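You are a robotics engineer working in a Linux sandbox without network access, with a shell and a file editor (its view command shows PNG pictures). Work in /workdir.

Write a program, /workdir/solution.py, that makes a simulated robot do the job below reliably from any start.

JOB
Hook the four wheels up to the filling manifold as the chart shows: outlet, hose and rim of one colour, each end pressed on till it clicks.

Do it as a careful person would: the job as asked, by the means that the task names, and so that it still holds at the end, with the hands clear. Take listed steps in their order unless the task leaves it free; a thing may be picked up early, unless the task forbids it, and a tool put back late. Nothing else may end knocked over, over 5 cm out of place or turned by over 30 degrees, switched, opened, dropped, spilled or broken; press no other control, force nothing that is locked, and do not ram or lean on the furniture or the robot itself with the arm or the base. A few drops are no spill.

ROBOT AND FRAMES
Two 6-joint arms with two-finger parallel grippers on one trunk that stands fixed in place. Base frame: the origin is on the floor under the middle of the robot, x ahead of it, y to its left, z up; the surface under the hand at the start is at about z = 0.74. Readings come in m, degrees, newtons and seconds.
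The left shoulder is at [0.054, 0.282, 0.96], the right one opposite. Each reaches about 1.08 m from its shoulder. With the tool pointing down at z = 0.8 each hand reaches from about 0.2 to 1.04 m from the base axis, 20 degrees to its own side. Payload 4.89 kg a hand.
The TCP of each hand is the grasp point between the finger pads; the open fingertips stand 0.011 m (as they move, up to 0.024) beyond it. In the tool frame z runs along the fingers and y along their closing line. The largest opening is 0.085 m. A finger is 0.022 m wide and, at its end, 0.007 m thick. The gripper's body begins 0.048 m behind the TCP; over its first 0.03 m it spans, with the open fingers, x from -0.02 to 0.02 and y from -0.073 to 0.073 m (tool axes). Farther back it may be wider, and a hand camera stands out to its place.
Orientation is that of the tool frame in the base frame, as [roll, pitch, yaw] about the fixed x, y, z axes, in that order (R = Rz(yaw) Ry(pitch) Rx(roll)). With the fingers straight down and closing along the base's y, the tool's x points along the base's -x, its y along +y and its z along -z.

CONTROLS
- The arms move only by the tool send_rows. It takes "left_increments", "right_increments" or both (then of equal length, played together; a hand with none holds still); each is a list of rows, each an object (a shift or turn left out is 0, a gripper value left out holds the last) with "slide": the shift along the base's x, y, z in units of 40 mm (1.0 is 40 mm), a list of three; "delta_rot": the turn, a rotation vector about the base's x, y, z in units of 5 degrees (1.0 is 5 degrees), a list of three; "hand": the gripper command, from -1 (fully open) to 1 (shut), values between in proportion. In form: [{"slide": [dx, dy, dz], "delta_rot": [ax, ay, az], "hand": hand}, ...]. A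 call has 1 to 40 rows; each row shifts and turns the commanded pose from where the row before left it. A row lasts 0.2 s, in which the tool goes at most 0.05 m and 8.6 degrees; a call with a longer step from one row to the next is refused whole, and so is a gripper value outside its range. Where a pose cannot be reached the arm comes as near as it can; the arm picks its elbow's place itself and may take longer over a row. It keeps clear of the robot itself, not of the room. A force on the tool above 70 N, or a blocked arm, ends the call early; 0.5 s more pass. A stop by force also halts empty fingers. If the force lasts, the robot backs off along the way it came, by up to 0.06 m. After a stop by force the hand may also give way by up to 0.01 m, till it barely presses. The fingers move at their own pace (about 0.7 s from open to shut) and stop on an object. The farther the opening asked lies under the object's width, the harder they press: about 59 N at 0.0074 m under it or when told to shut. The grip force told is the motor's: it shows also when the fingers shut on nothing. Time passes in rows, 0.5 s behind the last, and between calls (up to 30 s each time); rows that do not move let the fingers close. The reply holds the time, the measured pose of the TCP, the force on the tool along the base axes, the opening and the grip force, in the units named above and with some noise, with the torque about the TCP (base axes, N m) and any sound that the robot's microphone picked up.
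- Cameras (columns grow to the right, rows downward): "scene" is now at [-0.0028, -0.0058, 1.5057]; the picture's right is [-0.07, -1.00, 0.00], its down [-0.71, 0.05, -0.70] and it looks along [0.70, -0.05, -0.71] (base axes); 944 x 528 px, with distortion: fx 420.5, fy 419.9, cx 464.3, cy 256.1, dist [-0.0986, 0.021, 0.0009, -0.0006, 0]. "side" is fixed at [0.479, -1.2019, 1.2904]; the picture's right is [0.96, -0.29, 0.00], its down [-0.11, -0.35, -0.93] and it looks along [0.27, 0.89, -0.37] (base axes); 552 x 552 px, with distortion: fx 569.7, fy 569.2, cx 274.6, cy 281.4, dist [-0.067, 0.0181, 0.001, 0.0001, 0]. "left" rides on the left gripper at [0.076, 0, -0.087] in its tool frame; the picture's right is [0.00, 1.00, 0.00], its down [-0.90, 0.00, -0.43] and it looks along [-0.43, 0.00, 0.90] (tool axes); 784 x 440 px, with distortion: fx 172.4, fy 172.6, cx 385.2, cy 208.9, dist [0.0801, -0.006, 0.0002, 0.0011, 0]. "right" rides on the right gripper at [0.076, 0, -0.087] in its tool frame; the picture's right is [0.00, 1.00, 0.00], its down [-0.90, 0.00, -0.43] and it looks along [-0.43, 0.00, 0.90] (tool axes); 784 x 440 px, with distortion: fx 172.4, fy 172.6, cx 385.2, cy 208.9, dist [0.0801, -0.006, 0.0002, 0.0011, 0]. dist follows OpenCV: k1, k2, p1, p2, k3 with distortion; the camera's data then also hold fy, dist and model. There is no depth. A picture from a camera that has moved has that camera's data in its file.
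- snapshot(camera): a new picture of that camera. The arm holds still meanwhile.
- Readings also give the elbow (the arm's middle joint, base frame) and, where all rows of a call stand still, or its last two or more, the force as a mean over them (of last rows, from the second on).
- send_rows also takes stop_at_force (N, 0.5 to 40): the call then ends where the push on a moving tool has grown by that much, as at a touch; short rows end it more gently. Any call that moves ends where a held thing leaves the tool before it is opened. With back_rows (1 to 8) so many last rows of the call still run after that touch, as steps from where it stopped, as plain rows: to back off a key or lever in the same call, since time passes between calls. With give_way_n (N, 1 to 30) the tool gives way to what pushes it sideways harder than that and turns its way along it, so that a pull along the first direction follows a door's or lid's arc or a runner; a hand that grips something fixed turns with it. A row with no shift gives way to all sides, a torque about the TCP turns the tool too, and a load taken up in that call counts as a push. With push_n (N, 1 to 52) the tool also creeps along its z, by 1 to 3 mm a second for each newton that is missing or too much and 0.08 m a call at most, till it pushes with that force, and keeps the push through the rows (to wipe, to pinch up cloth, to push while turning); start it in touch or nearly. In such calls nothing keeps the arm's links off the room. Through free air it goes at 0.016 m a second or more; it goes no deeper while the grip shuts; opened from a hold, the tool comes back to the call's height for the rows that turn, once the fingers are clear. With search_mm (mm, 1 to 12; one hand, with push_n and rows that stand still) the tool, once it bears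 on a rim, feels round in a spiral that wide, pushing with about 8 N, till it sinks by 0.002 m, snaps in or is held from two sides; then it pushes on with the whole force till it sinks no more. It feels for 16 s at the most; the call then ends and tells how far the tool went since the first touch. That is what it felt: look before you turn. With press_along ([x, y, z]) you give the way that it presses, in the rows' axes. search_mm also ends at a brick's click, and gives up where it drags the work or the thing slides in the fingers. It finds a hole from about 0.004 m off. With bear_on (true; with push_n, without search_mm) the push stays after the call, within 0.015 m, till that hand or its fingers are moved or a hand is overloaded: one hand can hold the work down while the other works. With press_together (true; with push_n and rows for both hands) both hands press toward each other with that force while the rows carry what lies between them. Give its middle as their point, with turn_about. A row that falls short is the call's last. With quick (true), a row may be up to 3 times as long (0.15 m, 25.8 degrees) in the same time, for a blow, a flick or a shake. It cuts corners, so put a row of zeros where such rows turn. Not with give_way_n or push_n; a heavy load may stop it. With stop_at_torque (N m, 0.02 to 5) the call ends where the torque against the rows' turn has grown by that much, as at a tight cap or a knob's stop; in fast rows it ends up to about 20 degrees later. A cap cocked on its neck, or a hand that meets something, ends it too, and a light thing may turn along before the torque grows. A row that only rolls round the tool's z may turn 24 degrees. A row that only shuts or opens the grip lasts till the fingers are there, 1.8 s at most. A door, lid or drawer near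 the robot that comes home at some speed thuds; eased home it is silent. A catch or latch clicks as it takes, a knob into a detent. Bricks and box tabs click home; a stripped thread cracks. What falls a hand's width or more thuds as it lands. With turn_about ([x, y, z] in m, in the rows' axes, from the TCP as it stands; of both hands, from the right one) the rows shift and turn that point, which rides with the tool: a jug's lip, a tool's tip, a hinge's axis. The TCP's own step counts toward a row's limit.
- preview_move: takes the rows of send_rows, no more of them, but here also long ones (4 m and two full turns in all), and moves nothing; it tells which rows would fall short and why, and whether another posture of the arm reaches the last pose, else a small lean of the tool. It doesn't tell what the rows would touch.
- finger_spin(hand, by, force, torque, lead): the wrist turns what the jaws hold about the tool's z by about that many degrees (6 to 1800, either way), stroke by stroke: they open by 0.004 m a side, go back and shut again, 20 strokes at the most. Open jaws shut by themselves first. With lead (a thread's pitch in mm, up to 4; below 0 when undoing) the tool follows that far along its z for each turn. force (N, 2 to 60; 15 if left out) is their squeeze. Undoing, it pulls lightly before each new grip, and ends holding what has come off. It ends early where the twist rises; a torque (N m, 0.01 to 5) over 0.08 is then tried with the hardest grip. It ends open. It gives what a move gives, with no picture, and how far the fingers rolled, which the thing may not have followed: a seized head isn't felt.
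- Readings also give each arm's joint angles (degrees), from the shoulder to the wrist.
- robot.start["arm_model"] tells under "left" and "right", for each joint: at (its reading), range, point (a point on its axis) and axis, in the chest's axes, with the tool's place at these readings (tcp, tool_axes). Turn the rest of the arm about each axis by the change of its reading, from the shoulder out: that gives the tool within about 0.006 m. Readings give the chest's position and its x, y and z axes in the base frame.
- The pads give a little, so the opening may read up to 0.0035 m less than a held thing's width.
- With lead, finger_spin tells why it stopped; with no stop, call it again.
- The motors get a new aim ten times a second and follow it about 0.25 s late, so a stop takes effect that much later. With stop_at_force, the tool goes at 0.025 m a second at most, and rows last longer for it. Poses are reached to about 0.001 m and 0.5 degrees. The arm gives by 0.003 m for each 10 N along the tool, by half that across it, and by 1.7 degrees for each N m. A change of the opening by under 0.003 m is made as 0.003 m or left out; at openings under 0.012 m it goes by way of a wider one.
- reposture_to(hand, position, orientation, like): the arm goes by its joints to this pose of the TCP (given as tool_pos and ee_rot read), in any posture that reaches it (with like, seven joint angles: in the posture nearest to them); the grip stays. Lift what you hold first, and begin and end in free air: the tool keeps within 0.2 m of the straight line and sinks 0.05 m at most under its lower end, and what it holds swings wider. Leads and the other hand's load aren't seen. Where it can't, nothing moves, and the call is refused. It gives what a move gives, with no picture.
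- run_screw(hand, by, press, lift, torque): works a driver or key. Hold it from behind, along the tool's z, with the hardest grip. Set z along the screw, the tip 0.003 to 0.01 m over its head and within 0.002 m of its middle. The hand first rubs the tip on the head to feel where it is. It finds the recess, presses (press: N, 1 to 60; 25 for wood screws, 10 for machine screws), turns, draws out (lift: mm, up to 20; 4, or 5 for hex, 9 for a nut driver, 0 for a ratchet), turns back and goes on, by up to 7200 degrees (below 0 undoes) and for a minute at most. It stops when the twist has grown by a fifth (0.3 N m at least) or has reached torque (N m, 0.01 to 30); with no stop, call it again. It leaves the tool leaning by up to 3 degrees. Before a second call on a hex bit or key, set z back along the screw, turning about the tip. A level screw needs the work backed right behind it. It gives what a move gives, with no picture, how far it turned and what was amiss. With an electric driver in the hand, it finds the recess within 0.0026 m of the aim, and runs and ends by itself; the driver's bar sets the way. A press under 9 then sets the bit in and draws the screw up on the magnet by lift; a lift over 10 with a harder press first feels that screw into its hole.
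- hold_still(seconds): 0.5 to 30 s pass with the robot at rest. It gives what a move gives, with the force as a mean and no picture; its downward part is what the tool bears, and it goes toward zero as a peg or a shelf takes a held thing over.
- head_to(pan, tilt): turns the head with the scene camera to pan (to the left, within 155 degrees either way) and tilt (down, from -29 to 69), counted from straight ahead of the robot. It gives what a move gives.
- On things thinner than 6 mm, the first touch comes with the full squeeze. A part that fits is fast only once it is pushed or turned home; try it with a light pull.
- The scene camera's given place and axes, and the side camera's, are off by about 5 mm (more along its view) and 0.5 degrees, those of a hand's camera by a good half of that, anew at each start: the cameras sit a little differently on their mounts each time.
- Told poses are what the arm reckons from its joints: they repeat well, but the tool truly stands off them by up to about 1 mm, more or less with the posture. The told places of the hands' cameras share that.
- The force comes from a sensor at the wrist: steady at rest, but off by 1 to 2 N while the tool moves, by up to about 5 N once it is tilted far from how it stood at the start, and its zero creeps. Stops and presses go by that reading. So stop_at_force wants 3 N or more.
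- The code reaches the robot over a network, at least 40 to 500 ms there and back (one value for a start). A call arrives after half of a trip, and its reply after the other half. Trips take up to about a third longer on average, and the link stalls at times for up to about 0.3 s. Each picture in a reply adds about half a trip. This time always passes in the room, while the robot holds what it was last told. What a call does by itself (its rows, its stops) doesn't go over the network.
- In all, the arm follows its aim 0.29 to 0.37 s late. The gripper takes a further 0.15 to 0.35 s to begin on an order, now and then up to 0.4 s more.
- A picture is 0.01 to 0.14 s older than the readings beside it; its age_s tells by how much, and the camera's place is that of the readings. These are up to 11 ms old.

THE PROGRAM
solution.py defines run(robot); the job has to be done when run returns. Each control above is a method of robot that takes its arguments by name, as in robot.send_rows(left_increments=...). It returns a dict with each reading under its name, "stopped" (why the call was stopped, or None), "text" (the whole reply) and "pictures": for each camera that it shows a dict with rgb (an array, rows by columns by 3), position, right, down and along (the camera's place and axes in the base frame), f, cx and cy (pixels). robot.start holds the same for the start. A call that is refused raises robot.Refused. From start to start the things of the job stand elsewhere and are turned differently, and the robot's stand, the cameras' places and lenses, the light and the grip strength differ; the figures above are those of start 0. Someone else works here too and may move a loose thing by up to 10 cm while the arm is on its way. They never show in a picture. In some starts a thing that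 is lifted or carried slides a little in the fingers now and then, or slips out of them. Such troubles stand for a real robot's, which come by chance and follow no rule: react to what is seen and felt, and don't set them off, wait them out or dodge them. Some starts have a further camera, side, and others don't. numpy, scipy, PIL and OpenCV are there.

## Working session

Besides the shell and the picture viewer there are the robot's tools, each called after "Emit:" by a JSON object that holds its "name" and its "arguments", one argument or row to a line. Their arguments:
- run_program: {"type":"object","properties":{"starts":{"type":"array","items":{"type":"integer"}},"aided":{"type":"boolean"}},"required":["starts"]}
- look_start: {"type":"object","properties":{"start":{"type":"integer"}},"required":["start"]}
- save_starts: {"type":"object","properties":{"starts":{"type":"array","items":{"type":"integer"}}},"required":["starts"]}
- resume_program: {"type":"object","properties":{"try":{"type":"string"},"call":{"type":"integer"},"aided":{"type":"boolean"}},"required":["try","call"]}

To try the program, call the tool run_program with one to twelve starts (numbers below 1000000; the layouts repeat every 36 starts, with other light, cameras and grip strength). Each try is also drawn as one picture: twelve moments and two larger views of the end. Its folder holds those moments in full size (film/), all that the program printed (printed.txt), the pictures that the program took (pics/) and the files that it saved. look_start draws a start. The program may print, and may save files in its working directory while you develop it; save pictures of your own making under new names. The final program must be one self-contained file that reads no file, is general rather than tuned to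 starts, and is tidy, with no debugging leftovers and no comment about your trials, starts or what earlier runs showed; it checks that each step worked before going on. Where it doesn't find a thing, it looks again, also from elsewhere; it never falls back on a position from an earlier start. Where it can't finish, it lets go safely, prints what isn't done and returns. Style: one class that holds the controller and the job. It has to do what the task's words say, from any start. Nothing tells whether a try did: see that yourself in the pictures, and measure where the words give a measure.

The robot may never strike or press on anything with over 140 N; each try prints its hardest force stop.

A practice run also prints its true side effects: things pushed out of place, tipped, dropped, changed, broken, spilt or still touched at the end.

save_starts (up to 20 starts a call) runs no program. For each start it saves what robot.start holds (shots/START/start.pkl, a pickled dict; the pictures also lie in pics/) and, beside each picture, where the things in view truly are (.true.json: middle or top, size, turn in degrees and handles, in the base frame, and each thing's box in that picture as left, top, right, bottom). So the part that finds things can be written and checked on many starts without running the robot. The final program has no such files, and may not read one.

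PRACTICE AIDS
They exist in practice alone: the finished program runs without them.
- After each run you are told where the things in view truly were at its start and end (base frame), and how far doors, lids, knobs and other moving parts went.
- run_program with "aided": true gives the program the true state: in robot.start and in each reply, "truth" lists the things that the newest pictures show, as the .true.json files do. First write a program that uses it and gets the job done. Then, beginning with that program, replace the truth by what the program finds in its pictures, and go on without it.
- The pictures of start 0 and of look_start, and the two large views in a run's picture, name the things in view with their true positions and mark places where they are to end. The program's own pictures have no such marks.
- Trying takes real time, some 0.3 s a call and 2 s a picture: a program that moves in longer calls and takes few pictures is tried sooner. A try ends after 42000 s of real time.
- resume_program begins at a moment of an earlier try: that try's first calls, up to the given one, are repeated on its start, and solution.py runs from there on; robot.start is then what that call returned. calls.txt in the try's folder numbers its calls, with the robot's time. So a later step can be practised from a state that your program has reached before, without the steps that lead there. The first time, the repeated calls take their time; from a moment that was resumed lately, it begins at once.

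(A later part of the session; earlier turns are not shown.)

View /workdir/tmp/o.png

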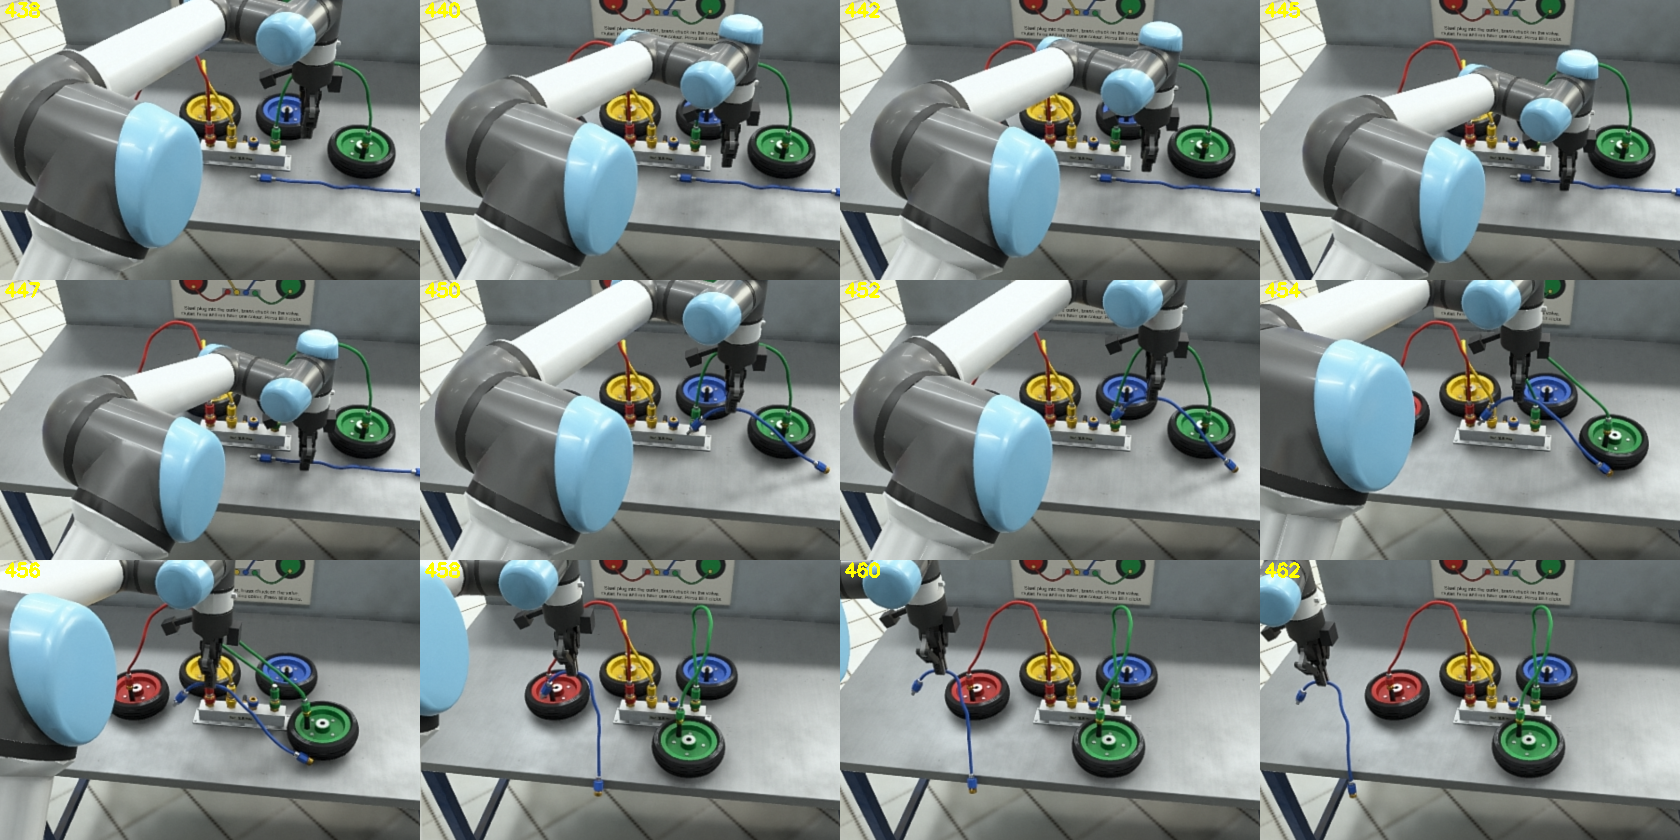

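```bash
cd /workdir && cat > tmp/f1.py <<'E'
import re,sys,glob,numpy as np
rows=[];ends=[]
for run in sys.argv[1:]:
    sec='';last=None;start=None;step=''
    for l in open(run+'/log.txt'):
        if l.startswith('STEP'): step=' '.join(l.split()[1:5])
        if l.startswith(' > '): sec=l.split()[1]; start=last
        m=re.match(r"   #(\d+) ([lr]) t(\d+) (\d+) (\{.*?\})? *\[([^\]]*)\] F \[([^\]]*)\] w (\S+) (.*)",l)
        if m:
            F=np.array(m.group(7).split(','),float); last=F
            if sec in('carry','line_up','take','withdraw','leave','retrace','give_back') and start is not None:
                d=np.linalg.norm(F-start); stop=m.group(9).split("[")[0].strip()
                if sec=='carry' and not stop: ends.append((d,np.linalg.norm(F)))
                if (stop and 'left the tool' not in stop) or d>4.5: print(run[5:],step,sec,'#'+m.group(1),m.group(5) or '',m.group(6),'F',F,'d %.1f'%d,stop[:50])
E=np.array(ends); print(len(E),np.percentile(E,[50,90,99,100],axis=0).round(1))
E
python3 tmp/f1.py runs/02[046]_start* | cut -c1-200
```

```text
020_start38 9 left green plug carry #313 {'stop_at_force': 9} 0.7808, -0.1227, 0.9113 F [ 0.1  2.9 -1.4] d 4.9 
020_start39 2 right green hose carry #70 {'stop_at_force': 7} 0.6686, -0.1095, 0.8812 F [-0.8  0.8 -3.4] d 3.9 stopped in row 5 (right hand): the force on the to
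020_start39 3 right green hose carry #104 {'stop_at_force': 7} 0.6705, -0.1102, 0.8889 F [-0.6  0.6 -3.3] d 5.5 stopped in row 6 (right hand): the force on the to
020_start39 5 left green plug take #162 {'stop_at_force': 7} 0.7113, 0.0075, 0.7713 F [-0.8 -1.5  3.7] d 4.4 stopped in row 7 (left hand): the force on the too
020_start42 1 right blue plug withdraw #29  0.6807, -0.2202, 1.0199 F [0.7 0.2 1.9] d 4.7 
020_start42 13 right yellow plug carry #434 {'stop_at_force': 9} 0.6698, 0.1464, 0.8104 F [-2.   2.1 -0.5] d 5.7 
020_start42 13 right yellow plug carry #435 {'stop_at_force': 4} 0.6706, 0.1475, 0.7708 F [-1.8  2.6 -0.2] d 5.7 
020_start42 13 right yellow plug carry #436  0.6706, 0.1475, 0.7708 F [-2.3  2.7 -0.7] d 6.3 
020_start42 13 right yellow plug carry #437  0.6702, 0.1475, 0.8105 F [-2.3  3.5 -1.1] d 7.0 
020_start42 13 right yellow plug withdraw #439  0.6798, -0.2213, 1.1002 F [1.8 0.  2.7] d 6.6 
020_start42 15 left yellow plug take #482 {'stop_at_force': 7} 0.6861, 0.1738, 0.7753 F [-3.3  1.1 -0.6] d 4.9 
020_start42 16 right yellow plug withdraw #556  0.68, -0.2208, 1.0996 F [ 2.4 -0.2  1.7] d 6.0 
020_start42 17 left blue hose take #570  0.6786, -0.1149, 1.0999 F [-2.4  1.3 -0.6] d 4.5 
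020_start42 17 left blue hose take #571  0.7224, -0.1543, 0.8206 F [-2.5  0.7 -0.4] d 4.5 
020_start42 18 right blue chuck carry #602  0.8763, -0.1439, 0.9669 F [-2.6  0.7  0.7] d 6.3 
020_start42 18 right blue chuck carry #627 {'stop_at_force': 7} 0.9083, -0.1551, 0.8954 F [ 1.6 -0.4  0.8] d 5.6 
020_start42 18 right blue chuck carry #628  0.7309, -0.4085, 0.8415 F [3.5 0.5 1.5] d 6.9 stopped in row 21 (right hand): the held thing lef
020_start48 9 left green plug carry #438 {'stop_at_force': 7} 0.7137, 0.0578, 0.9146 F [-0.8  1.7 -2.1] d 5.0 
020_start48 9 left green plug carry #439 {'stop_at_force': 9} 0.7035, -0.0721, 0.9092 F [ 0.5  0.6 -3.7] d 5.7 
020_start51 1 left yellow plug take #15  0.7044, 0.3818, 0.8203 F [3.3 2.6 3.4] d 4.8 
020_start51 1 left yellow plug take #16 {'stop_at_force': 6} 0.7035, 0.3814, 0.788 F [3.5 2.8 2.7] d 4.7 
020_start51 1 left yellow plug take #18 {'stop_at_force': 7} 0.7055, 0.3841, 0.7658 F [3.9 2.5 2.9] d 4.9 
020_start51 1 left yellow plug take #19  0.7055, 0.384, 0.7658 F [4.4 2.5 2.9] d 5.2 
020_start51 1 left yellow plug carry #20 {'stop_at_force': 7} 0.7064, 0.3541, 0.9115 F [-0.4 -0.1 -0.5] d 6.4 stopped in row 15 (left hand): the force on the to
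020_start51 1 left yellow plug retrace #21 {'stop_at_force': 9} 0.7037, 0.3819, 0.796 F [3.7 2.2 2.8] d 5.7 
020_start51 1 left yellow plug retrace #22 {'stop_at_force': 4} 0.7039, 0.3816, 0.7688 F [3.2 2.8 3. ] d 5.8 
020_start51 1 left yellow plug retrace #23  0.7039, 0.3816, 0.7688 F [3.8 2.3 3. ] d 6.0 
020_start51 1 left yellow plug retrace #24  0.7044, 0.3811, 0.8087 F [2.9 2.4 2.2] d 4.9 
020_start51 1 left yellow plug withdraw #26  0.6793, 0.2193, 1.0203 F [-0.3  0.8 -1.1] d 4.9 
020_start51 6 left green plug take #198  0.6971, 0.0079, 0.8204 F [3.2 3.1 2.4] d 4.6 
020_start51 6 left green plug take #202  0.6961, 0.0077, 0.7659 F [3.6 2.9 2.9] d 5.0 
020_start51 6 left green plug carry #203 {'stop_at_force': 7} 0.7013, 0.0257, 0.8985 F [-2.  -1.1  0. ] d 7.5 stopped in row 18 (left hand): the force on the to
020_start51 6 left green plug retrace #204 {'stop_at_force': 9} 0.6967, 0.0075, 0.7969 F [2.9 3.3 2.3] d 7.0 
020_start51 6 left green plug retrace #205 {'stop_at_force': 4} 0.6965, 0.0067, 0.7688 F [3.4 3.3 2.5] d 7.4 
020_start51 6 left green plug retrace #206  0.6966, 0.0067, 0.7688 F [3.7 3.3 2.7] d 7.7 
020_start51 6 left green plug retrace #207  0.6965, 0.0067, 0.8082 F [3.2 2.8 1.8] d 6.7 
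020_start51 6 left green plug withdraw #209  0.6796, 0.2208, 1.021 F [-0.8 -0.1 -0.7] d 5.5 
020_start51 9 left yellow chuck take #291  0.73, 0.1924, 1.0996 F [-4.7 -1.5 -2.1] d 5.6 
020_start51 9 left yellow chuck take #292  0.7325, 0.1921, 0.8227 F [-4.8 -2.1 -1.6] d 5.7 
020_start51 9 left yellow chuck take #293 {'stop_at_force': 6} 0.7307, 0.1924, 0.7893 F [-4.5 -1.7 -2.1] d 5.5 
020_start51 9 left yellow chuck take #296  0.7321, 0.1915, 0.7664 F [-4.8 -2.2 -2. ] d 5.9 
020_start51 9 left yellow chuck withdraw #322  0.6809, 0.2188, 1.1003 F [-0.2  0.8 -0.3] d 8.8 
020_start51 11 left red chuck take #381  0.6679, -0.0966, 1.0999 F [-5.6 -2.4 -3. ] d 7.1 
020_start51 11 left red chuck take #382  0.6664, -0.0942, 0.8213 F [-5.3 -2.3 -2.4] d 6.5 
020_start51 11 left red chuck take #383 {'stop_at_force': 6} 0.6658, -0.0957, 0.788 F [-5.4 -2.3 -2.2] d 6.5 
020_start51 11 left red chuck take #385 {'stop_at_force': 7} 0.6664, -0.0955, 0.7654 F [-5.3 -2.  -3.1] d 6.8 
020_start51 11 left red chuck take #386  0.6664, -0.0954, 0.7656 F [-5.5 -2.2 -2.5] d 6.7 
020_start51 11 left red chuck carry #387 {'stop_at_force': 7} 0.6634, 0.3816, 1.2304 F [-0.4 -0.5  0.3] d 6.1 
020_start51 11 left red chuck withdraw #410  0.6798, 0.2199, 1.1001 F [-0.7  1.2 -0.3] d 6.8 
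020_start51 12 left red plug take #424  0.6555, -0.0679, 1.1002 F [-4.9 -2.5 -0.7] d 5.8 
020_start51 12 left red plug take #425  0.6574, -0.0681, 0.8211 F [-5.5 -2.8 -0.1] d 6.4 
020_start51 12 left red plug take #426 {'stop_at_force': 6} 0.6576, -0.0675, 0.7875 F [-4.9 -2.7 -0.2] d 5.8 
020_start51 12 left red plug take #428 {'stop_at_force': 7} 0.6559, -0.0654, 0.766 F [-5.6 -3.2 -0.3] d 6.7 
020_start51 12 left red plug take #429  0.6559, -0.0654, 0.766 F [-5.6 -3.2 -0.2] d 6.7 
020_start51 12 left red plug carry #430 {'stop_at_force': 7} 0.6705, -0.0331, 0.8947 F [0.4 0.9 1.2] d 7.4 stopped in row 16 (left hand): the force on the to
020_start51 12 left red plug retrace #431 {'stop_at_force': 9} 0.6572, -0.0664, 0.7952 F [-4.9 -2.9 -0.2] d 6.7 
020_start51 12 left red plug retrace #432 {'stop_at_force': 4} 0.6568, -0.0679, 0.7685 F [-4.9 -2.6 -0.4] d 6.5 
020_start51 12 left red plug retrace #433  0.6569, -0.0678, 0.7685 F [-4.7 -3.3 -0.6] d 6.8 
020_start51 12 left red plug retrace #434  0.6574, -0.0679, 0.8091 F [-5.6 -2.3 -0.5] d 7.0 
020_start51 12 left red plug withdraw #436  0.6799, 0.2187, 1.0999 F [-0.5  0.7 -0.1] d 5.9 
020_start60 1 left red plug take #18 {'stop_at_force': 7} 0.6778, 0.3905, 0.7706 F [-0.6 -0.2  0.4] d 1.2 stopped in row 7 (left hand): the force on the too
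020_start60 2 left red plug take #39 {'stop_at_force': 7} 0.6774, 0.3909, 0.7698 F [-1.9  1.5  5.4] d 6.4 
020_start62 5 right blue chuck carry #167  0.8781, -0.1956, 0.9678 F [-0.7  0.3 -1.2] d 4.5 
020_start62 10 right yellow hose take #351  0.7195, -0.2427, 0.7795 F [ 1.3 -0.6  9.8] d 10.2 
020_start62 10 right yellow hose carry #352 {'stop_at_force': 7} 0.7393, -0.1984, 1.0026 F [-0.4 -1.2 -0.2] d 10.2 
020_start62 10 right yellow hose carry #353 {'stop_at_force': 9} 0.7297, 0.0844, 0.8534 F [-0.5  0.   0.2] d 9.8 
020_start62 10 right yellow hose carry #354 {'stop_at_force': 4} 0.7296, 0.0838, 0.8136 F [ 0.  -0.7  0. ] d 9.9 
020_start62 10 right yellow hose carry #355  0.7296, 0.0838, 0.8136 F [ 0.  -0.6  0.2] d 9.7 
020_start62 10 right yellow hose carry #356  0.7296, 0.0841, 0.8535 F [ 0.1 -0.5 -0.4] d 10.3 
020_start62 11 left yellow chuck carry #379 {'stop_at_force': 9} 0.9258, -0.0045, 0.9134 F [-0.5  3.1 -1. ] d 5.1 
020_start66 1 right green chuck take #14  0.6952, -0.3414, 1.0205 F [2.3 2.2 3.5] d 4.6 
020_start66 1 right green chuck take #15  0.6948, -0.342, 0.8197 F [2.2 2.3 4. ] d 5.0 
020_start66 1 right green chuck take #16 {'stop_at_force': 6} 0.6952, -0.3419, 0.7887 F [2.1 2.2 4.1] d 5.0 
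020_start66 1 right green chuck take #18 {'stop_at_force': 7} 0.6945, -0.3441, 0.7657 F [2.3 2.4 4. ] d 5.1 
020_start66 1 right green chuck take #19  0.6945, -0.3441, 0.7659 F [2.2 2.  4.1] d 5.0 
020_start66 1 right green chuck carry #20 {'stop_at_force': 7} 0.6543, 0.003, 1.2306 F [ 0.5 -0.2 -0.8] d 5.6 
020_start66 1 right green chuck carry #21  0.8206, -0.2247, 1.023 F [-1.3 -0.1 -1.4] d 6.8 
020_start66 4 right blue chuck take #120  0.7654, -0.3936, 1.1012 F [2.  1.8 3.8] d 4.7 
020_start66 4 right blue chuck take #121  0.7655, -0.394, 0.8194 F [2.1 1.7 3.9] d 4.8 
020_start66 4 right blue chuck take #122 {'stop_at_force': 6} 0.7648, -0.3936, 0.7877 F [2.3 2.1 3.7] d 4.8 
020_start66 4 right blue chuck take #124 {'stop_at_force': 7} 0.7649, -0.3956, 0.7659 F [1.7 2.  4. ] d 4.8 
020_start66 4 right blue chuck take #125  0.7649, -0.3956, 0.766 F [2.1 1.9 4.2] d 5.1 
020_start66 4 right blue chuck carry #126 {'stop_at_force': 7} 0.7279, -0.0603, 1.0913 F [-0.2 -0.2 -0.8] d 5.9 
020_start66 4 right blue chuck carry #127  0.8779, -0.0921, 0.9688 F [-1.5 -0.9 -1.6] d 7.4 
020_start66 5 right blue chuck withdraw #187 {'stop_at_force': 5} 0.8485, -0.1366, 0.9743 F [-0.6 -2.2  0.9] d 1.1 stopped in row 2 (right hand): the force on the to
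024_start42 5 left yellow chuck carry #241 {'stop_at_force': 8} 0.9037, 0.0558, 0.9135 F [-4.3  1.6 -4.4] d 5.9 
024_start42 5 left yellow chuck line_up #244  0.8811, 0.0585, 0.906 F [ 0.7  0.  -1.2] d 6.1 
024_start42 5 left yellow chuck leave #262 {'stop_at_force': 8} 0.9021, 0.1255, 0.9176 F [-1.8 -2.5 -5.7] d 8.2 
024_start42 5 left yellow chuck withdraw #263 {'stop_at_force': 5} 0.9013, 0.1244, 0.9331 F [-1.8 -1.5 -9.7] d 4.1 stopped in row 1 (left hand): the force on the too
024_start42 5 left yellow chuck withdraw #264 {'stop_at_force': 5} 0.8322, 0.1266, 0.9057 F [ 0.7 -0.1 -0.1] d 6.6 
024_start42 5 left yellow chuck withdraw #265 {'stop_at_force': 5} 0.8317, 0.1259, 0.9568 F [-0.7 -0.7 -2.9] d 3.5 stopped in row 2 (left hand): the force on the too
024_start42 5 left yellow chuck withdraw #266 {'stop_at_force': 5} 0.8319, 0.15, 0.9446 F [-1.3 -2.  -3.2] d 2.6 stopped in row 2 (left hand): the force on the too
024_start42 5 left yellow chuck withdraw #267 {'stop_at_force': 5} 0.8313, 0.1494, 0.9497 F [-1.2 -2.8 -4.7] d 1.2 stopped in row 1 (left hand): the force on the too
024_start42 5 left yellow chuck withdraw #268 {'stop_at_force': 5} 0.8324, 0.0807, 0.9212 F [-0.1  0.4 -0.6] d 6.1 
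024_start42 5 left yellow chuck withdraw #269 {'stop_at_force': 5} 0.8319, 0.0806, 1.0999 F [ 0.1 -0.2 -1.2] d 5.4 
024_start42 5 left yellow chuck withdraw #270  0.6802, 0.2209, 1.1002 F [-0.7 -0.4  0.5] d 6.6 
024_start42 6 right blue chuck carry #291  0.8762, -0.1449, 0.9666 F [-2.9  1.8  0.3] d 6.5 
024_start42 6 right blue chuck withdraw #312  0.6811, -0.2197, 1.0991 F [ 1.7 -0.5  1.7] d 6.1 
024_start42 8 right green chuck carry #376  0.7148, -0.3372, 0.9187 F [-2.1  1.3 -0.1] d 6.2 
024_start42 8 right green chuck withdraw #399  0.6815, -0.2213, 1.1 F [ 2.1 -0.8  1.3] d 5.7 
024_start42 9 left green plug take #414  0.7023, 0.0245, 0.8223 F [-2.9  0.6  0.3] d 4.5 
024_start48 7 left yellow chuck carry #230 {'stop_at_force': 8} 0.9305, 0.1083, 0.9083 F [-2.7  1.6 -1.2] d 4.6 
024_start48 13 left green plug take #450  0.7092, 0.0855, 0.7666 F [ 3.4 -0.8  3.2] d 5.3 
024_start48 13 left green plug carry #451 {'stop_at_force': 7} 0.7155, 0.0516, 0.9185 F [-1.2  0.5 -2. ] d 7.1 
024_start48 13 left green plug carry #452 {'stop_at_force': 8} 0.7834, -0.076, 0.9146 F [-1.   1.  -2.4] d 7.3 
024_start74 5 left red plug take #174 {'stop_at_force': 7} 0.627, -0.1194, 0.7698 F [-1.   2.1  5.2] d 6.3 
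024_start74 7 right red plug carry #222 {'stop_at_force': 7} 0.6819, -0.104, 0.9186 F [ 0.4  1.  -1.8] d 4.6 
024_start75 2 right green hose carry #71 {'stop_at_force': 7} 0.6873, -0.1238, 0.8981 F [-1.   0.2 -4.7] d 4.2 stopped in row 8 (right hand): the force on the to
024_start75 2 right green hose carry #72 {'stop_at_force': 7} 0.6888, -0.1237, 0.8991 F [-2.5  0.1 -7.8] d 7.3 stopped in row 1 (right hand): the force on the to
024_start75 2 right green hose retrace #73 {'stop_at_force': 9} 0.6462, -0.1124, 0.8038 F [-0.3  0.6 -1.6] d 6.6 
024_start75 2 right green hose retrace #74 {'stop_at_force': 4} 0.6603, -0.1112, 0.7812 F [-0.7  1.3 -1.5] d 6.7 
024_start75 2 right green hose retrace #75  0.6603, -0.1113, 0.7812 F [-1.1  2.  -1.1] d 7.1 
024_start75 2 right green hose retrace #76  0.6604, -0.1111, 0.8207 F [-0.3  1.1 -1.8] d 6.5 
024_start75 14 right blue chuck line_up #481  0.9883, -0.0178, 0.8998 F [-5.8  1.8 -4.5] d 5.7 
024_start75 14 right blue chuck carry #483 {'stop_at_force': 7} 0.8636, -0.063, 0.9348 F [ 0.2  0.8 -0.9] d 7.1 
024_start75 14 right blue chuck carry #484 {'stop_at_force': 8} 0.7289, -0.1326, 0.813 F [-1.2  1.9  0.1] d 6.5 
024_start75 14 right blue chuck carry #485 {'stop_at_force': 4} 0.7289, -0.1337, 0.7737 F [-0.4  1.9  1. ] d 7.7 
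024_start75 14 right blue chuck carry #486  0.7289, -0.1336, 0.7738 F [-0.5  2.3  1.5] d 8.0 
024_start75 14 right blue chuck carry #487  0.7291, -0.1336, 0.8137 F [-0.6  2.4 -0.1] d 6.8 
024_start78 8 right green plug carry #341 {'stop_at_force': 8} 0.7833, -0.1243, 0.9139 F [-0.6  3.8  1.2] d 4.6 
024_start84 10 left yellow chuck carry #290 {'stop_at_force': 8} 0.9296, 0.1082, 0.9113 F [-3.4 -0.4 -1.2] d 5.0 
024_start84 10 left yellow chuck line_up #291  0.9511, 0.1082, 0.8993 F [-16.5   0.4  -4.4] d 13.5 
024_start84 10 left yellow chuck withdraw #311 {'stop_at_force': 5} 0.9179, 0.1809, 1.0235 F [-4.5 -1.6 -2.7] d 2.5 stopped in row 4 (left hand): the force on the too
024_start84 12 left blue chuck withdraw #386 {'stop_at_force': 5} 0.8962, -0.0152, 0.9328 F [-1.2 -2.4 -2.5] d 1.4 stopped in row 1 (left hand): the force on the too
024_start84 12 left blue chuck withdraw #388 {'stop_at_force': 5} 0.8264, -0.0157, 0.9163 F [-0.6 -3.  -2.7] d 2.0 stopped in row 1 (left hand): the force on the too
024_start84 12 left blue chuck withdraw #389 {'stop_at_force': 5} 0.8265, -0.0024, 0.9093 F [ 0.5 -3.8 -4.1] d 3.8 stopped in row 1 (left hand): the force on the too
024_start84 12 left blue chuck withdraw #390 {'stop_at_force': 5} 0.8266, -0.0035, 0.912 F [ 0.1 -5.1 -3.5] d 4.4 stopped in row 1 (left hand): the force on the too
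024_start84 12 left blue chuck withdraw #392 {'stop_at_force': 5} 0.827, -0.071, 0.9323 F [ 0.  -0.9 -2.8] d 1.6 stopped in row 2 (left hand): the force on the too
024_start87 2 left yellow hose take #67  0.8161, 0.2163, 1.0194 F [ 2.7 -0.3  3.2] d 4.6 
024_start87 2 left yellow hose take #68  0.8167, 0.2154, 0.8481 F [ 2.9 -0.6  3.4] d 5.0 
024_start87 2 left yellow hose take #69 {'stop_at_force': 6} 0.8237, 0.1924, 0.8249 F [ 2.9 -0.4  3.2] d 4.8 
024_start87 2 left yellow hose take #70 {'stop_at_force': 7} 0.8297, 0.1771, 0.8096 F [ 2.8 -0.3  3.2] d 4.7 
024_start87 2 left yellow hose take #71  0.8296, 0.1771, 0.8095 F [2.7 0.1 3.3] d 4.6 
024_start87 2 left yellow hose carry #72 {'stop_at_force': 7} 0.8203, 0.1268, 0.9895 F [-0.4  0.4 -0.6] d 5.0 
024_start87 2 left yellow hose carry #76  0.7463, 0.1445, 0.9089 F [-0.3 -0.4 -0.6] d 4.9 
024_start87 4 left yellow chuck take #130 {'stop_at_force': 7} 0.6943, -0.1208, 0.7683 F [ 2.4 -1.2  5.5] d 6.4 
< truncated lines 137-138 >
...art87 4 left yellow chuck carry #132 {'stop_at_force': 7} 0.6399, -0.0852, 0.9165 F [ 0.3  0.  -2.2] d 7.2 
024_start87 4 left yellow chuck withdraw #162  0.6798, 0.2187, 1.02 F [0.2 0.3 0.6] d 4.6 
024_start87 7 left yellow hose take #261  0.875, 0.1696, 1.0198 F [ 2.9 -0.1  3.1] d 5.3 
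024_start87 7 left yellow hose take #262  0.8757, 0.1693, 0.989 F [ 3.1 -0.2  3.7] d 5.9 
024_start87 7 left yellow hose take #263 {'stop_at_force': 6} 0.8806, 0.1448, 0.9675 F [3.4 0.2 3.5] d 6.0 
024_start87 7 left yellow hose take #264 {'stop_at_force': 7} 0.8838, 0.1279, 0.9542 F [ 3.  -0.1  3.2] d 5.5 
024_start87 7 left yellow hose take #265  0.8839, 0.1278, 0.9539 F [3.2 0.  3.3] d 5.7 
024_start87 7 left yellow hose carry #266 {'stop_at_force': 7} 0.8819, 0.1374, 0.9648 F [ 3.1 -0.4  2.2] d 1.2 stopped in row 2 (left hand): the force on the too
024_start87 7 left yellow hose carry #267 {'stop_at_force': 7} 0.8779, 0.1445, 0.9746 F [ 1.6 -3.   0.6] d 4.3 stopped in row 2 (left hand): the force on the too
024_start87 9 left yellow chuck carry #337 {'stop_at_force': 8} 0.9142, 0.1269, 0.9118 F [3.8 0.2 3.1] d 5.4 
024_start87 9 left yellow chuck withdraw #359  0.6793, 0.2196, 1.0205 F [-0.3  0.   0.9] d 4.6 
024_start87 10 left red chuck take #382  0.664, -0.0939, 1.021 F [2.5 0.  2.9] d 4.8 
024_start87 10 left red chuck take #383  0.6655, -0.0937, 0.821 F [ 2.7 -0.3  3. ] d 5.0 
024_start87 10 left red chuck take #384 {'stop_at_force': 6} 0.6652, -0.0927, 0.788 F [2.7 0.3 3.2] d 5.1 
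024_start87 10 left red chuck take #386 {'stop_at_force': 7} 0.6658, -0.0947, 0.7656 F [ 2.9 -0.3  2.7] d 5.0 
024_start87 10 left red chuck take #387  0.6658, -0.0947, 0.7656 F [ 2.6 -0.6  3.3] d 5.1 
024_start87 10 left red chuck carry #388 {'stop_at_force': 7} 0.6625, 0.3852, 1.2304 F [-0.5 -0.2 -0.5] d 4.9 
024_start87 11 left red plug carry #440 {'stop_at_force': 7} 0.6562, -0.0113, 0.9195 F [-1.  -0.3 -0.8] d 4.9 
024_start87 12 right blue plug take #486  1.0544, -0.489, 0.821 F [ 0.4 -4.4  1.5] d 4.7 
024_start87 15 right blue plug carry #591 {'stop_at_force': 8} 0.7811, -0.0206, 0.9112 F [ 0.  -4.7  1.6] d 5.3 
024_start96 7 left yellow chuck carry #250 {'stop_at_force': 8} 0.8934, 0.0976, 0.9134 F [-3.1  0.9 -3.3] d 4.9 
024_start96 7 left yellow chuck line_up #251  0.9189, 0.0937, 0.9016 F [-7.9  0.5 -5.3] d 5.2 
024_start96 7 left yellow chuck line_up #253  0.8702, 0.103, 0.9059 F [ 0.8 -0.8 -0.7] d 5.0 
024_start96 7 left yellow chuck leave #269 {'stop_at_force': 8} 0.9054, 0.1654, 0.9184 F [-2.5 -2.4 -4.6] d 5.9 
024_start96 7 left yellow chuck withdraw #270 {'stop_at_force': 5} 0.8984, 0.166, 0.9356 F [-2.9 -2.5 -4.7] d 0.4 stopped in row 1 (left hand): the force on the too
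024_start96 7 left yellow chuck withdraw #271 {'stop_at_force': 5} 0.831, 0.1682, 0.9078 F [ 1.3 -0.6  0.4] d 6.5 
024_start96 7 left yellow chuck withdraw #272 {'stop_at_force': 5} 0.8302, 0.1674, 0.979 F [-1.1 -1.7 -3.6] d 1.9 stopped in row 3 (left hand): the force on the too
024_start96 7 left yellow chuck withdraw #273 {'stop_at_force': 5} 0.8305, 0.1966, 0.9644 F [-1.8 -3.1 -4. ] d 1.2 stopped in row 2 (left hand): the force on the too
024_start96 7 left yellow chuck withdraw #274 {'stop_at_force': 5} 0.8298, 0.1954, 0.9691 F [-2.3 -2.3 -4.3] d 0.4 stopped in row 1 (left hand): the force on the too
024_start96 7 left yellow chuck withdraw #275 {'stop_at_force': 5} 0.8312, 0.1275, 0.9403 F [-0.4 -0.5 -0.3] d 5.1 
024_start96 7 left yellow chuck withdraw #276 {'stop_at_force': 5} 0.8313, 0.1277, 1.0997 F [-0.3 -0.5 -0.6] d 4.9 
024_start96 7 left yellow chuck withdraw #277  0.6796, 0.219, 1.0994 F [-0.2  0.1  0. ] d 5.7 
024_start96 8 right blue chuck withdraw #300  0.68, -0.2207, 1.0996 F [ 0.8 -0.7  0.3] d 4.5 
024_start96 9 right blue plug take #314  0.7338, -0.1107, 1.1001 F [3.8 1.8 2.4] d 4.7 
024_start96 9 right blue plug take #315  0.7363, -0.1112, 0.8211 F [3.  2.2 3.1] d 4.7 
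024_start96 9 right blue plug take #316 {'stop_at_force': 6} 0.7351, -0.1111, 0.7874 F [4.  2.  2.9] d 5.2 
024_start96 9 right blue plug take #318 {'stop_at_force': 7} 0.7354, -0.1103, 0.7664 F [4.  2.4 3.2] d 5.5 
024_start96 9 right blue plug take #319  0.7354, -0.1103, 0.7664 F [4.1 2.2 3. ] d 5.4 
024_start96 12 right blue chuck carry #394  0.825, -0.1079, 0.919 F [1.9 1.1 1.2] d 5.7 
024_start96 12 right blue chuck withdraw #418  0.68, -0.2216, 1.1 F [ 0.2 -0.9  0.7] d 4.9 
024_start96 14 right green chuck take #477  0.6458, -0.3593, 1.0999 F [-4.3 -1.4  0. ] d 5.3 
024_start96 14 right green chuck take #478  0.6464, -0.3598, 0.8212 F [-4.3 -1.1  0.2] d 5.2 
024_start96 14 right green chuck take #479 {'stop_at_force': 6} 0.6445, -0.3596, 0.7873 F [-3.6 -0.8 -0.2] d 4.5 
024_start96 14 right green chuck take #481 {'stop_at_force': 7} 0.6465, -0.3626, 0.7655 F [-3.8 -1.  -0.1] d 4.7 
024_start96 14 right green chuck take #482  0.6465, -0.3626, 0.7655 F [-3.4 -1.6 -0.2] d 4.6 
024_start96 14 right green chuck carry #484  0.7349, -0.2788, 0.9196 F [1.8 0.6 1.6] d 5.9 
024_start96 14 right green chuck withdraw #506  0.6789, -0.2208, 1.1006 F [-0.1 -1.1  1.3] d 5.4 
026_start110 4 right blue plug withdraw #159  0.6817, -0.2191, 1.0199 F [ 0.1 -0.2 -0.6] d 4.6 
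026_start110 12 right red chuck carry #425 {'stop_at_force': 7} 0.7003, -0.2921, 0.9192 F [-0.5 -0.2 -1.8] d 4.6 
026_start110 12 right red chuck carry #426 {'stop_at_force': 8} 0.5196, 0.0107, 0.914 F [ 1.2  0.  -3. ] d 5.0 
026_start40 5 left green plug carry #172 {'stop_at_force': 7} 0.7127, -0.0051, 0.9175 F [ 1.6 -1.5 -1.3] d 4.6 
026_start40 5 left green plug carry #173 {'stop_at_force': 8} 0.7799, -0.1207, 0.9115 F [ 2.8 -1.4 -1.6] d 5.5 
026_start44 6 right green chuck carry #224 {'stop_at_force': 7} 0.6522, -0.3782, 0.8843 F [ 0.2  0.7 -0.6] d 4.7 
026_start44 6 right green chuck carry #225  0.73, -0.2815, 0.9187 F [-1.  -0.8 -2.2] d 6.3 
026_start44 6 right green chuck withdraw #245  0.6799, -0.2207, 1.02 F [0.8 0.5 0.5] d 4.9 
026_start47 7 right green chuck withdraw #301  0.6789, -0.2215, 1.1006 F [ 0.3  0.1 -1.3] d 5.3 
026_start49 5 left yellow hose carry #180 {'stop_at_force': 7} 0.7781, -0.0181, 0.8847 F [-0.4 -3.  -5.5] d 4.2 stopped in row 1 (left hand): the force on the too
026_start49 5 left yellow hose carry #181 {'stop_at_force': 7} 0.7772, -0.0179, 0.8849 F [ 0.8 -4.  -7.2] d 6.4 stopped in row 1 (left hand): the force on the too
026_start49 5 left yellow hose retrace #182 {'stop_at_force': 9} 0.7766, -0.0173, 0.8856 F [ 2.4 -4.4 -8.2] d 1.9 stopped in row 1 (left hand): the force on the too
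026_start49 5 left yellow hose retrace #183 {'stop_at_force': 4} 0.7797, -0.0185, 0.8854 F [-1.4 -3.4 -6.1] d 2.5 stopped in row 2 (left hand): the force on the too
026_start49 5 left yellow hose retrace #184  0.7802, -0.0189, 0.885 F [-2.9 -2.7 -1.9] d 6.6 
026_start49 5 left yellow hose retrace #185  0.779, -0.0179, 0.9261 F [-2.7 -2.5 -2.2] d 6.3 
026_start49 6 right yellow hose carry #215 {'stop_at_force': 7} 0.8077, -0.0121, 1.0059 F [-0.5 -0.5 -0.5] d 4.5 
026_start49 8 right green chuck carry #285  0.7363, -0.2782, 0.9195 F [-0.2 -1.7  1. ] d 4.9 
026_start49 9 left green plug carry #326 {'stop_at_force': 7} 0.701, 0.0488, 0.9191 F [0.9 1.6 0.1] d 4.8 
026_start49 12 left red hose carry #442 {'stop_at_force': 7} 0.6559, 0.1861, 0.9289 F [ 0.  -0.3 -0.9] d 1.4 stopped in row 7 (left hand): the force on the too
026_start50 3 left yellow chuck carry #89 {'stop_at_force': 7} 0.7708, 0.2945, 0.9162 F [-1.   1.  -0.8] d 4.5 
026_start52 2 left yellow hose take #61 {'stop_at_force': 7} 0.8063, 0.1834, 0.804 F [-1.1  2.1  4. ] d 4.6 
026_start52 2 left yellow hose carry #63 {'stop_at_force': 7} 0.8088, 0.144, 1.0019 F [-0.3 -0.1 -0.2] d 4.6 
026_start53 6 right green plug withdraw #231 {'stop_at_force': 5} 0.7846, -0.1029, 0.9787 F [-0.9  2.3 -0.6] d 1.6 stopped in row 2 (right hand): the force on the to
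026_start53 6 right green plug withdraw #233 {'stop_at_force': 5} 0.715, -0.1022, 0.973 F [-0.5  1.6 -1.7] d 2.6 stopped in row 2 (right hand): the force on the to
026_start53 6 right green plug withdraw #234 {'stop_at_force': 5} 0.7152, -0.1587, 0.9482 F [ 0.   3.4 -1.5] d 3.2 stopped in row 3 (right hand): the force on the to
026_start53 6 right green plug withdraw #235 {'stop_at_force': 5} 0.7147, -0.1575, 0.9532 F [ 0.2  5.  -2.3] d 4.9 stopped in row 1 (right hand): the force on the to
026_start53 6 right green plug withdraw #237 {'stop_at_force': 5} 0.7146, -0.0885, 0.9814 F [-0.3  2.4 -1.4] d 2.5 stopped in row 3 (right hand): the force on the to
026_start53 6 right green plug withdraw #239 {'stop_at_force': 10} 0.7844, -0.0884, 0.9885 F [-1.   3.  -7.1] d 8.0 stopped in row 2 (right hand): the force on the to
026_start67 2 left yellow hose take #57  0.7623, 0.1227, 1.0199 F [ 0.8  5.6 -5.4] d 7.6 
026_start67 2 left yellow hose take #58  0.7621, 0.1237, 0.8272 F [ 1.1  5.6 -5.2] d 7.5 
026_start67 2 left yellow hose take #59 {'stop_at_force': 6} 0.7909, 0.1277, 0.8125 F [ 0.8  5.4 -5.2] d 7.3 
026_start67 2 left yellow hose take #60 {'stop_at_force': 7} 0.8112, 0.1303, 0.8015 F [ 0.9  5.2 -5.1] d 7.1 
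026_start67 2 left yellow hose take #61  0.8112, 0.1303, 0.8014 F [ 0.7  5.4 -5.2] d 7.3 
026_start67 2 left yellow hose carry #62 {'stop_at_force': 7} 0.8131, 0.0902, 1.0007 F [ 0.1 -0.5 -0.6] d 7.5 stopped in row 18 (left hand): the force on the to
026_start67 2 left yellow hose carry #63 {'stop_at_force': 7} 0.8132, 0.0913, 1.0007 F [-0.2 -0.5 -0.2] d 7.8 
026_start67 2 left yellow hose carry #64 {'stop_at_force': 8} 0.7392, 0.1113, 0.8815 F [ 0.  -0.2  0.2] d 7.8 
026_start67 2 left yellow hose carry #65 {'stop_at_force': 4} 0.7392, 0.1111, 0.8407 F [-0.2 -0.4  0.7] d 8.3 
026_start67 2 left yellow hose carry #66  0.7392, 0.1111, 0.8408 F [-0.1 -0.4  0.8] d 8.4 
026_start67 2 left yellow hose carry #67  0.7392, 0.111, 0.8807 F [ 0.2 -0.5  0.1] d 7.9 
026_start67 3 left yellow chuck carry #89 {'stop_at_force': 7} 0.7319, 0.1524, 0.9115 F [-0.3  3.1 -2.3] d 7.0 stopped in row 14 (left hand): the force on the to
026_start67 3 left yellow chuck carry #90 {'stop_at_force': 7} 0.7316, 0.1517, 0.9175 F [-0.2  3.2 -3.3] d 7.7 
026_start67 3 left yellow chuck carry #91 {'stop_at_force': 8} 0.8812, 0.1201, 0.9117 F [-2.8  2.3  1.6] d 6.1 
026_start67 3 left yellow chuck carry #92 {'stop_at_force': 8} 0.9166, 0.066, 0.912 F [-2.9  2.1  1.3] d 6.0 
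026_start67 5 left blue plug carry #159  0.6952, -0.0721, 0.9148 F [ 0.3  4.2 -4.1] d 7.2 
026_start67 5 left blue plug withdraw #181  0.68, 0.2203, 1.0206 F [ 0.4  0.9 -1. ] d 5.9 
026_start67 6 right blue hose take #196  0.7729, -0.2402, 0.8375 F [-0.7 -1.9  4.7] d 4.8 
026_start67 6 right blue hose take #197 {'stop_at_force': 6} 0.8018, -0.2375, 0.8209 F [-0.9 -1.3  4.9] d 4.9 
026_start67 6 right blue hose take #198 {'stop_at_force': 7} 0.8207, -0.2353, 0.8097 F [-1.  -1.7  4.9] d 5.0 
026_start67 6 right blue hose take #199  0.8206, -0.2353, 0.8097 F [-1.1 -1.7  4.7] d 4.8 
026_start67 6 right blue hose carry #200 {'stop_at_force': 7} 0.8222, -0.205, 1.0058 F [-0.2 -0.2  0.1] d 4.9 
026_start67 6 right blue hose carry #201 {'stop_at_force': 8} 0.7463, -0.2406, 0.8542 F [ 0.3 -0.9  0.1] d 4.9 
026_start67 6 right blue hose carry #204  0.7455, -0.2406, 0.8539 F [0.  0.  0.2] d 4.9 
026_start67 10 left green plug carry #334 {'stop_at_force': 7} 0.7098, -0.0089, 0.9154 F [-1.4  2.8 -0.5] d 5.8 
026_start67 10 left green plug carry #335 {'stop_at_force': 8} 0.7816, -0.1199, 0.9096 F [ 0.5  6.5 -5. ] d 10.0 
026_start67 10 left green plug withdraw #358  0.6795, 0.2202, 1.0197 F [ 0.6  1.  -1.2] d 6.6 
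026_start67 11 left red plug carry #379  0.7039, 0.0401, 0.9154 F [-1.8  2.5 -0.6] d 4.6 
026_start67 12 right red hose take #415  0.7432, -0.2259, 0.8493 F [ 0.3 -2.1  4.8] d 4.9 
026_start67 12 right red hose take #416 {'stop_at_force': 6} 0.7632, -0.2119, 0.8282 F [ 0.4 -1.5  4.6] d 4.6 
026_start67 13 left red chuck take #439  0.7206, -0.1844, 1.0994 F [ 0.2  3.7 -2.4] d 5.3 
026_start67 13 left red chuck take #440  0.7208, -0.1861, 0.8044 F [ 0.4  3.7 -1.3] d 4.9 
026_start67 13 left red chuck take #441 {'stop_at_force': 6} 0.7255, -0.2133, 0.7867 F [ 0.3  4.3 -1.1] d 5.4 
026_start67 13 left red chuck take #443  0.72, -0.1858, 0.8025 F [ 0.1  3.1 -2.3] d 4.8 
026_start67 14 left red chuck take #459  0.7205, -0.1931, 1.0999 F [-0.6  4.1 -2.2] d 6.3 
026_start67 14 left red chuck take #460  0.7206, -0.1926, 0.8045 F [-0.1  4.1 -0.8] d 5.6 
026_start67 14 left red chuck take #461 {'stop_at_force': 6} 0.7199, -0.2205, 0.7864 F [1.1 7.1 0.2] d 8.2 
026_start67 14 left red chuck take #463  0.7195, -0.1943, 0.8043 F [-0.6  3.2 -2.4] d 5.7 
026_start67 15 left red hose take #479  0.6095, -0.2866, 1.1005 F [ 1.3  6.4 -4.8] d 9.3 
026_start67 15 left red hose take #480  0.6078, -0.2866, 0.8205 F [ 1.6  6.4 -4.5] d 9.2 
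026_start67 15 left red hose take #481 {'stop_at_force': 6} 0.6407, -0.2851, 0.82 F [ 1.   6.3 -4.8] d 9.3 
026_start67 15 left red hose take #482 {'stop_at_force': 7} 0.6625, -0.2828, 0.8192 F [ 1.   6.2 -5.4] d 9.5 
026_start67 15 left red hose take #483  0.6626, -0.2827, 0.8191 F [ 1.1  6.3 -5.8] d 9.9 
026_start67 15 left red hose carry #484 {'stop_at_force': 7} 0.6883, -0.1717, 0.9803 F [ 1.4  0.7 -1.5] d 7.1 stopped in row 18 (left hand): the force on the to
026_start67 15 left red hose carry #485 {'stop_at_force': 7} 0.6971, -0.1484, 1.0099 F [ 0.7 -0.4 -0.3] d 8.7 
026_start67 15 left red hose carry #486 {'stop_at_force': 8} 0.694, 0.277, 0.8637 F [ 3.  -5.4 -0.4] d 13.0 stopped in row 35 (left hand): the force on the to
026_start67 15 left red hose carry #487 {'stop_at_force': 8} 0.7034, 0.3057, 0.824 F [ 4.2 -8.4  2. ] d 16.9 stopped in row 4 (left hand): the force on the too
026_start67 15 left red hose retrace #488 {'stop_at_force': 9} 0.6492, -0.2633, 0.8509 F [ 1.1  5.5 -4.3] d 15.6 stopped in row 40 (left hand): the force on the to
026_start67 15 left red hose retrace #489 {'stop_at_force': 4} 0.6627, -0.2836, 0.8227 F [ 1.   6.1 -4.5] d 16.2 
026_start67 15 left red hose retrace #490  0.6627, -0.2836, 0.8227 F [ 1.1  6.6 -4.9] d 16.8 
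026_start67 15 left red hose retrace #491  0.6634, -0.2835, 0.8623 F [ 1.1  6.3 -5.2] d 16.7 
026_start67 15 left red hose withdraw #492 {'stop_at_force': 5} 0.6641, -0.2822, 1.0154 F [ 2.2  9.1 -7. ] d 3.5 stopped in row 5 (left hand): the force on the too
026_start67 15 left red hose withdraw #495  0.679, 0.2207, 1.1 F [ 1.3  1.1 -1.3] d 6.5 
026_start67 16 left red chuck take #509  0.5933, -0.2214, 1.1 F [-1.5  3.3  0.2] d 4.8 
026_start67 16 left red chuck take #510  0.5989, -0.2895, 1.1002 F [-1.8  2.8  0.5] d 4.6 
026_start67 16 left red chuck carry #516 {'stop_at_force': 7} 0.5623, -0.1734, 0.9191 F [ 2.6 -1.6 -1.1] d 6.4 
026_start67 16 left red chuck carry #517 {'stop_at_force': 8} 0.522, 0.0571, 0.9145 F [ 0.6  4.  -4.6] d 6.1 
026_start67 16 left red chuck withdraw #541  0.6805, 0.221, 1.1007 F [ 0.5  1.5 -1.7] d 5.3 
896 [[ 2.   1.3]
 [ 4.3  2.6]
 [ 8.   4.8]
 [10.3  8.2]]
```

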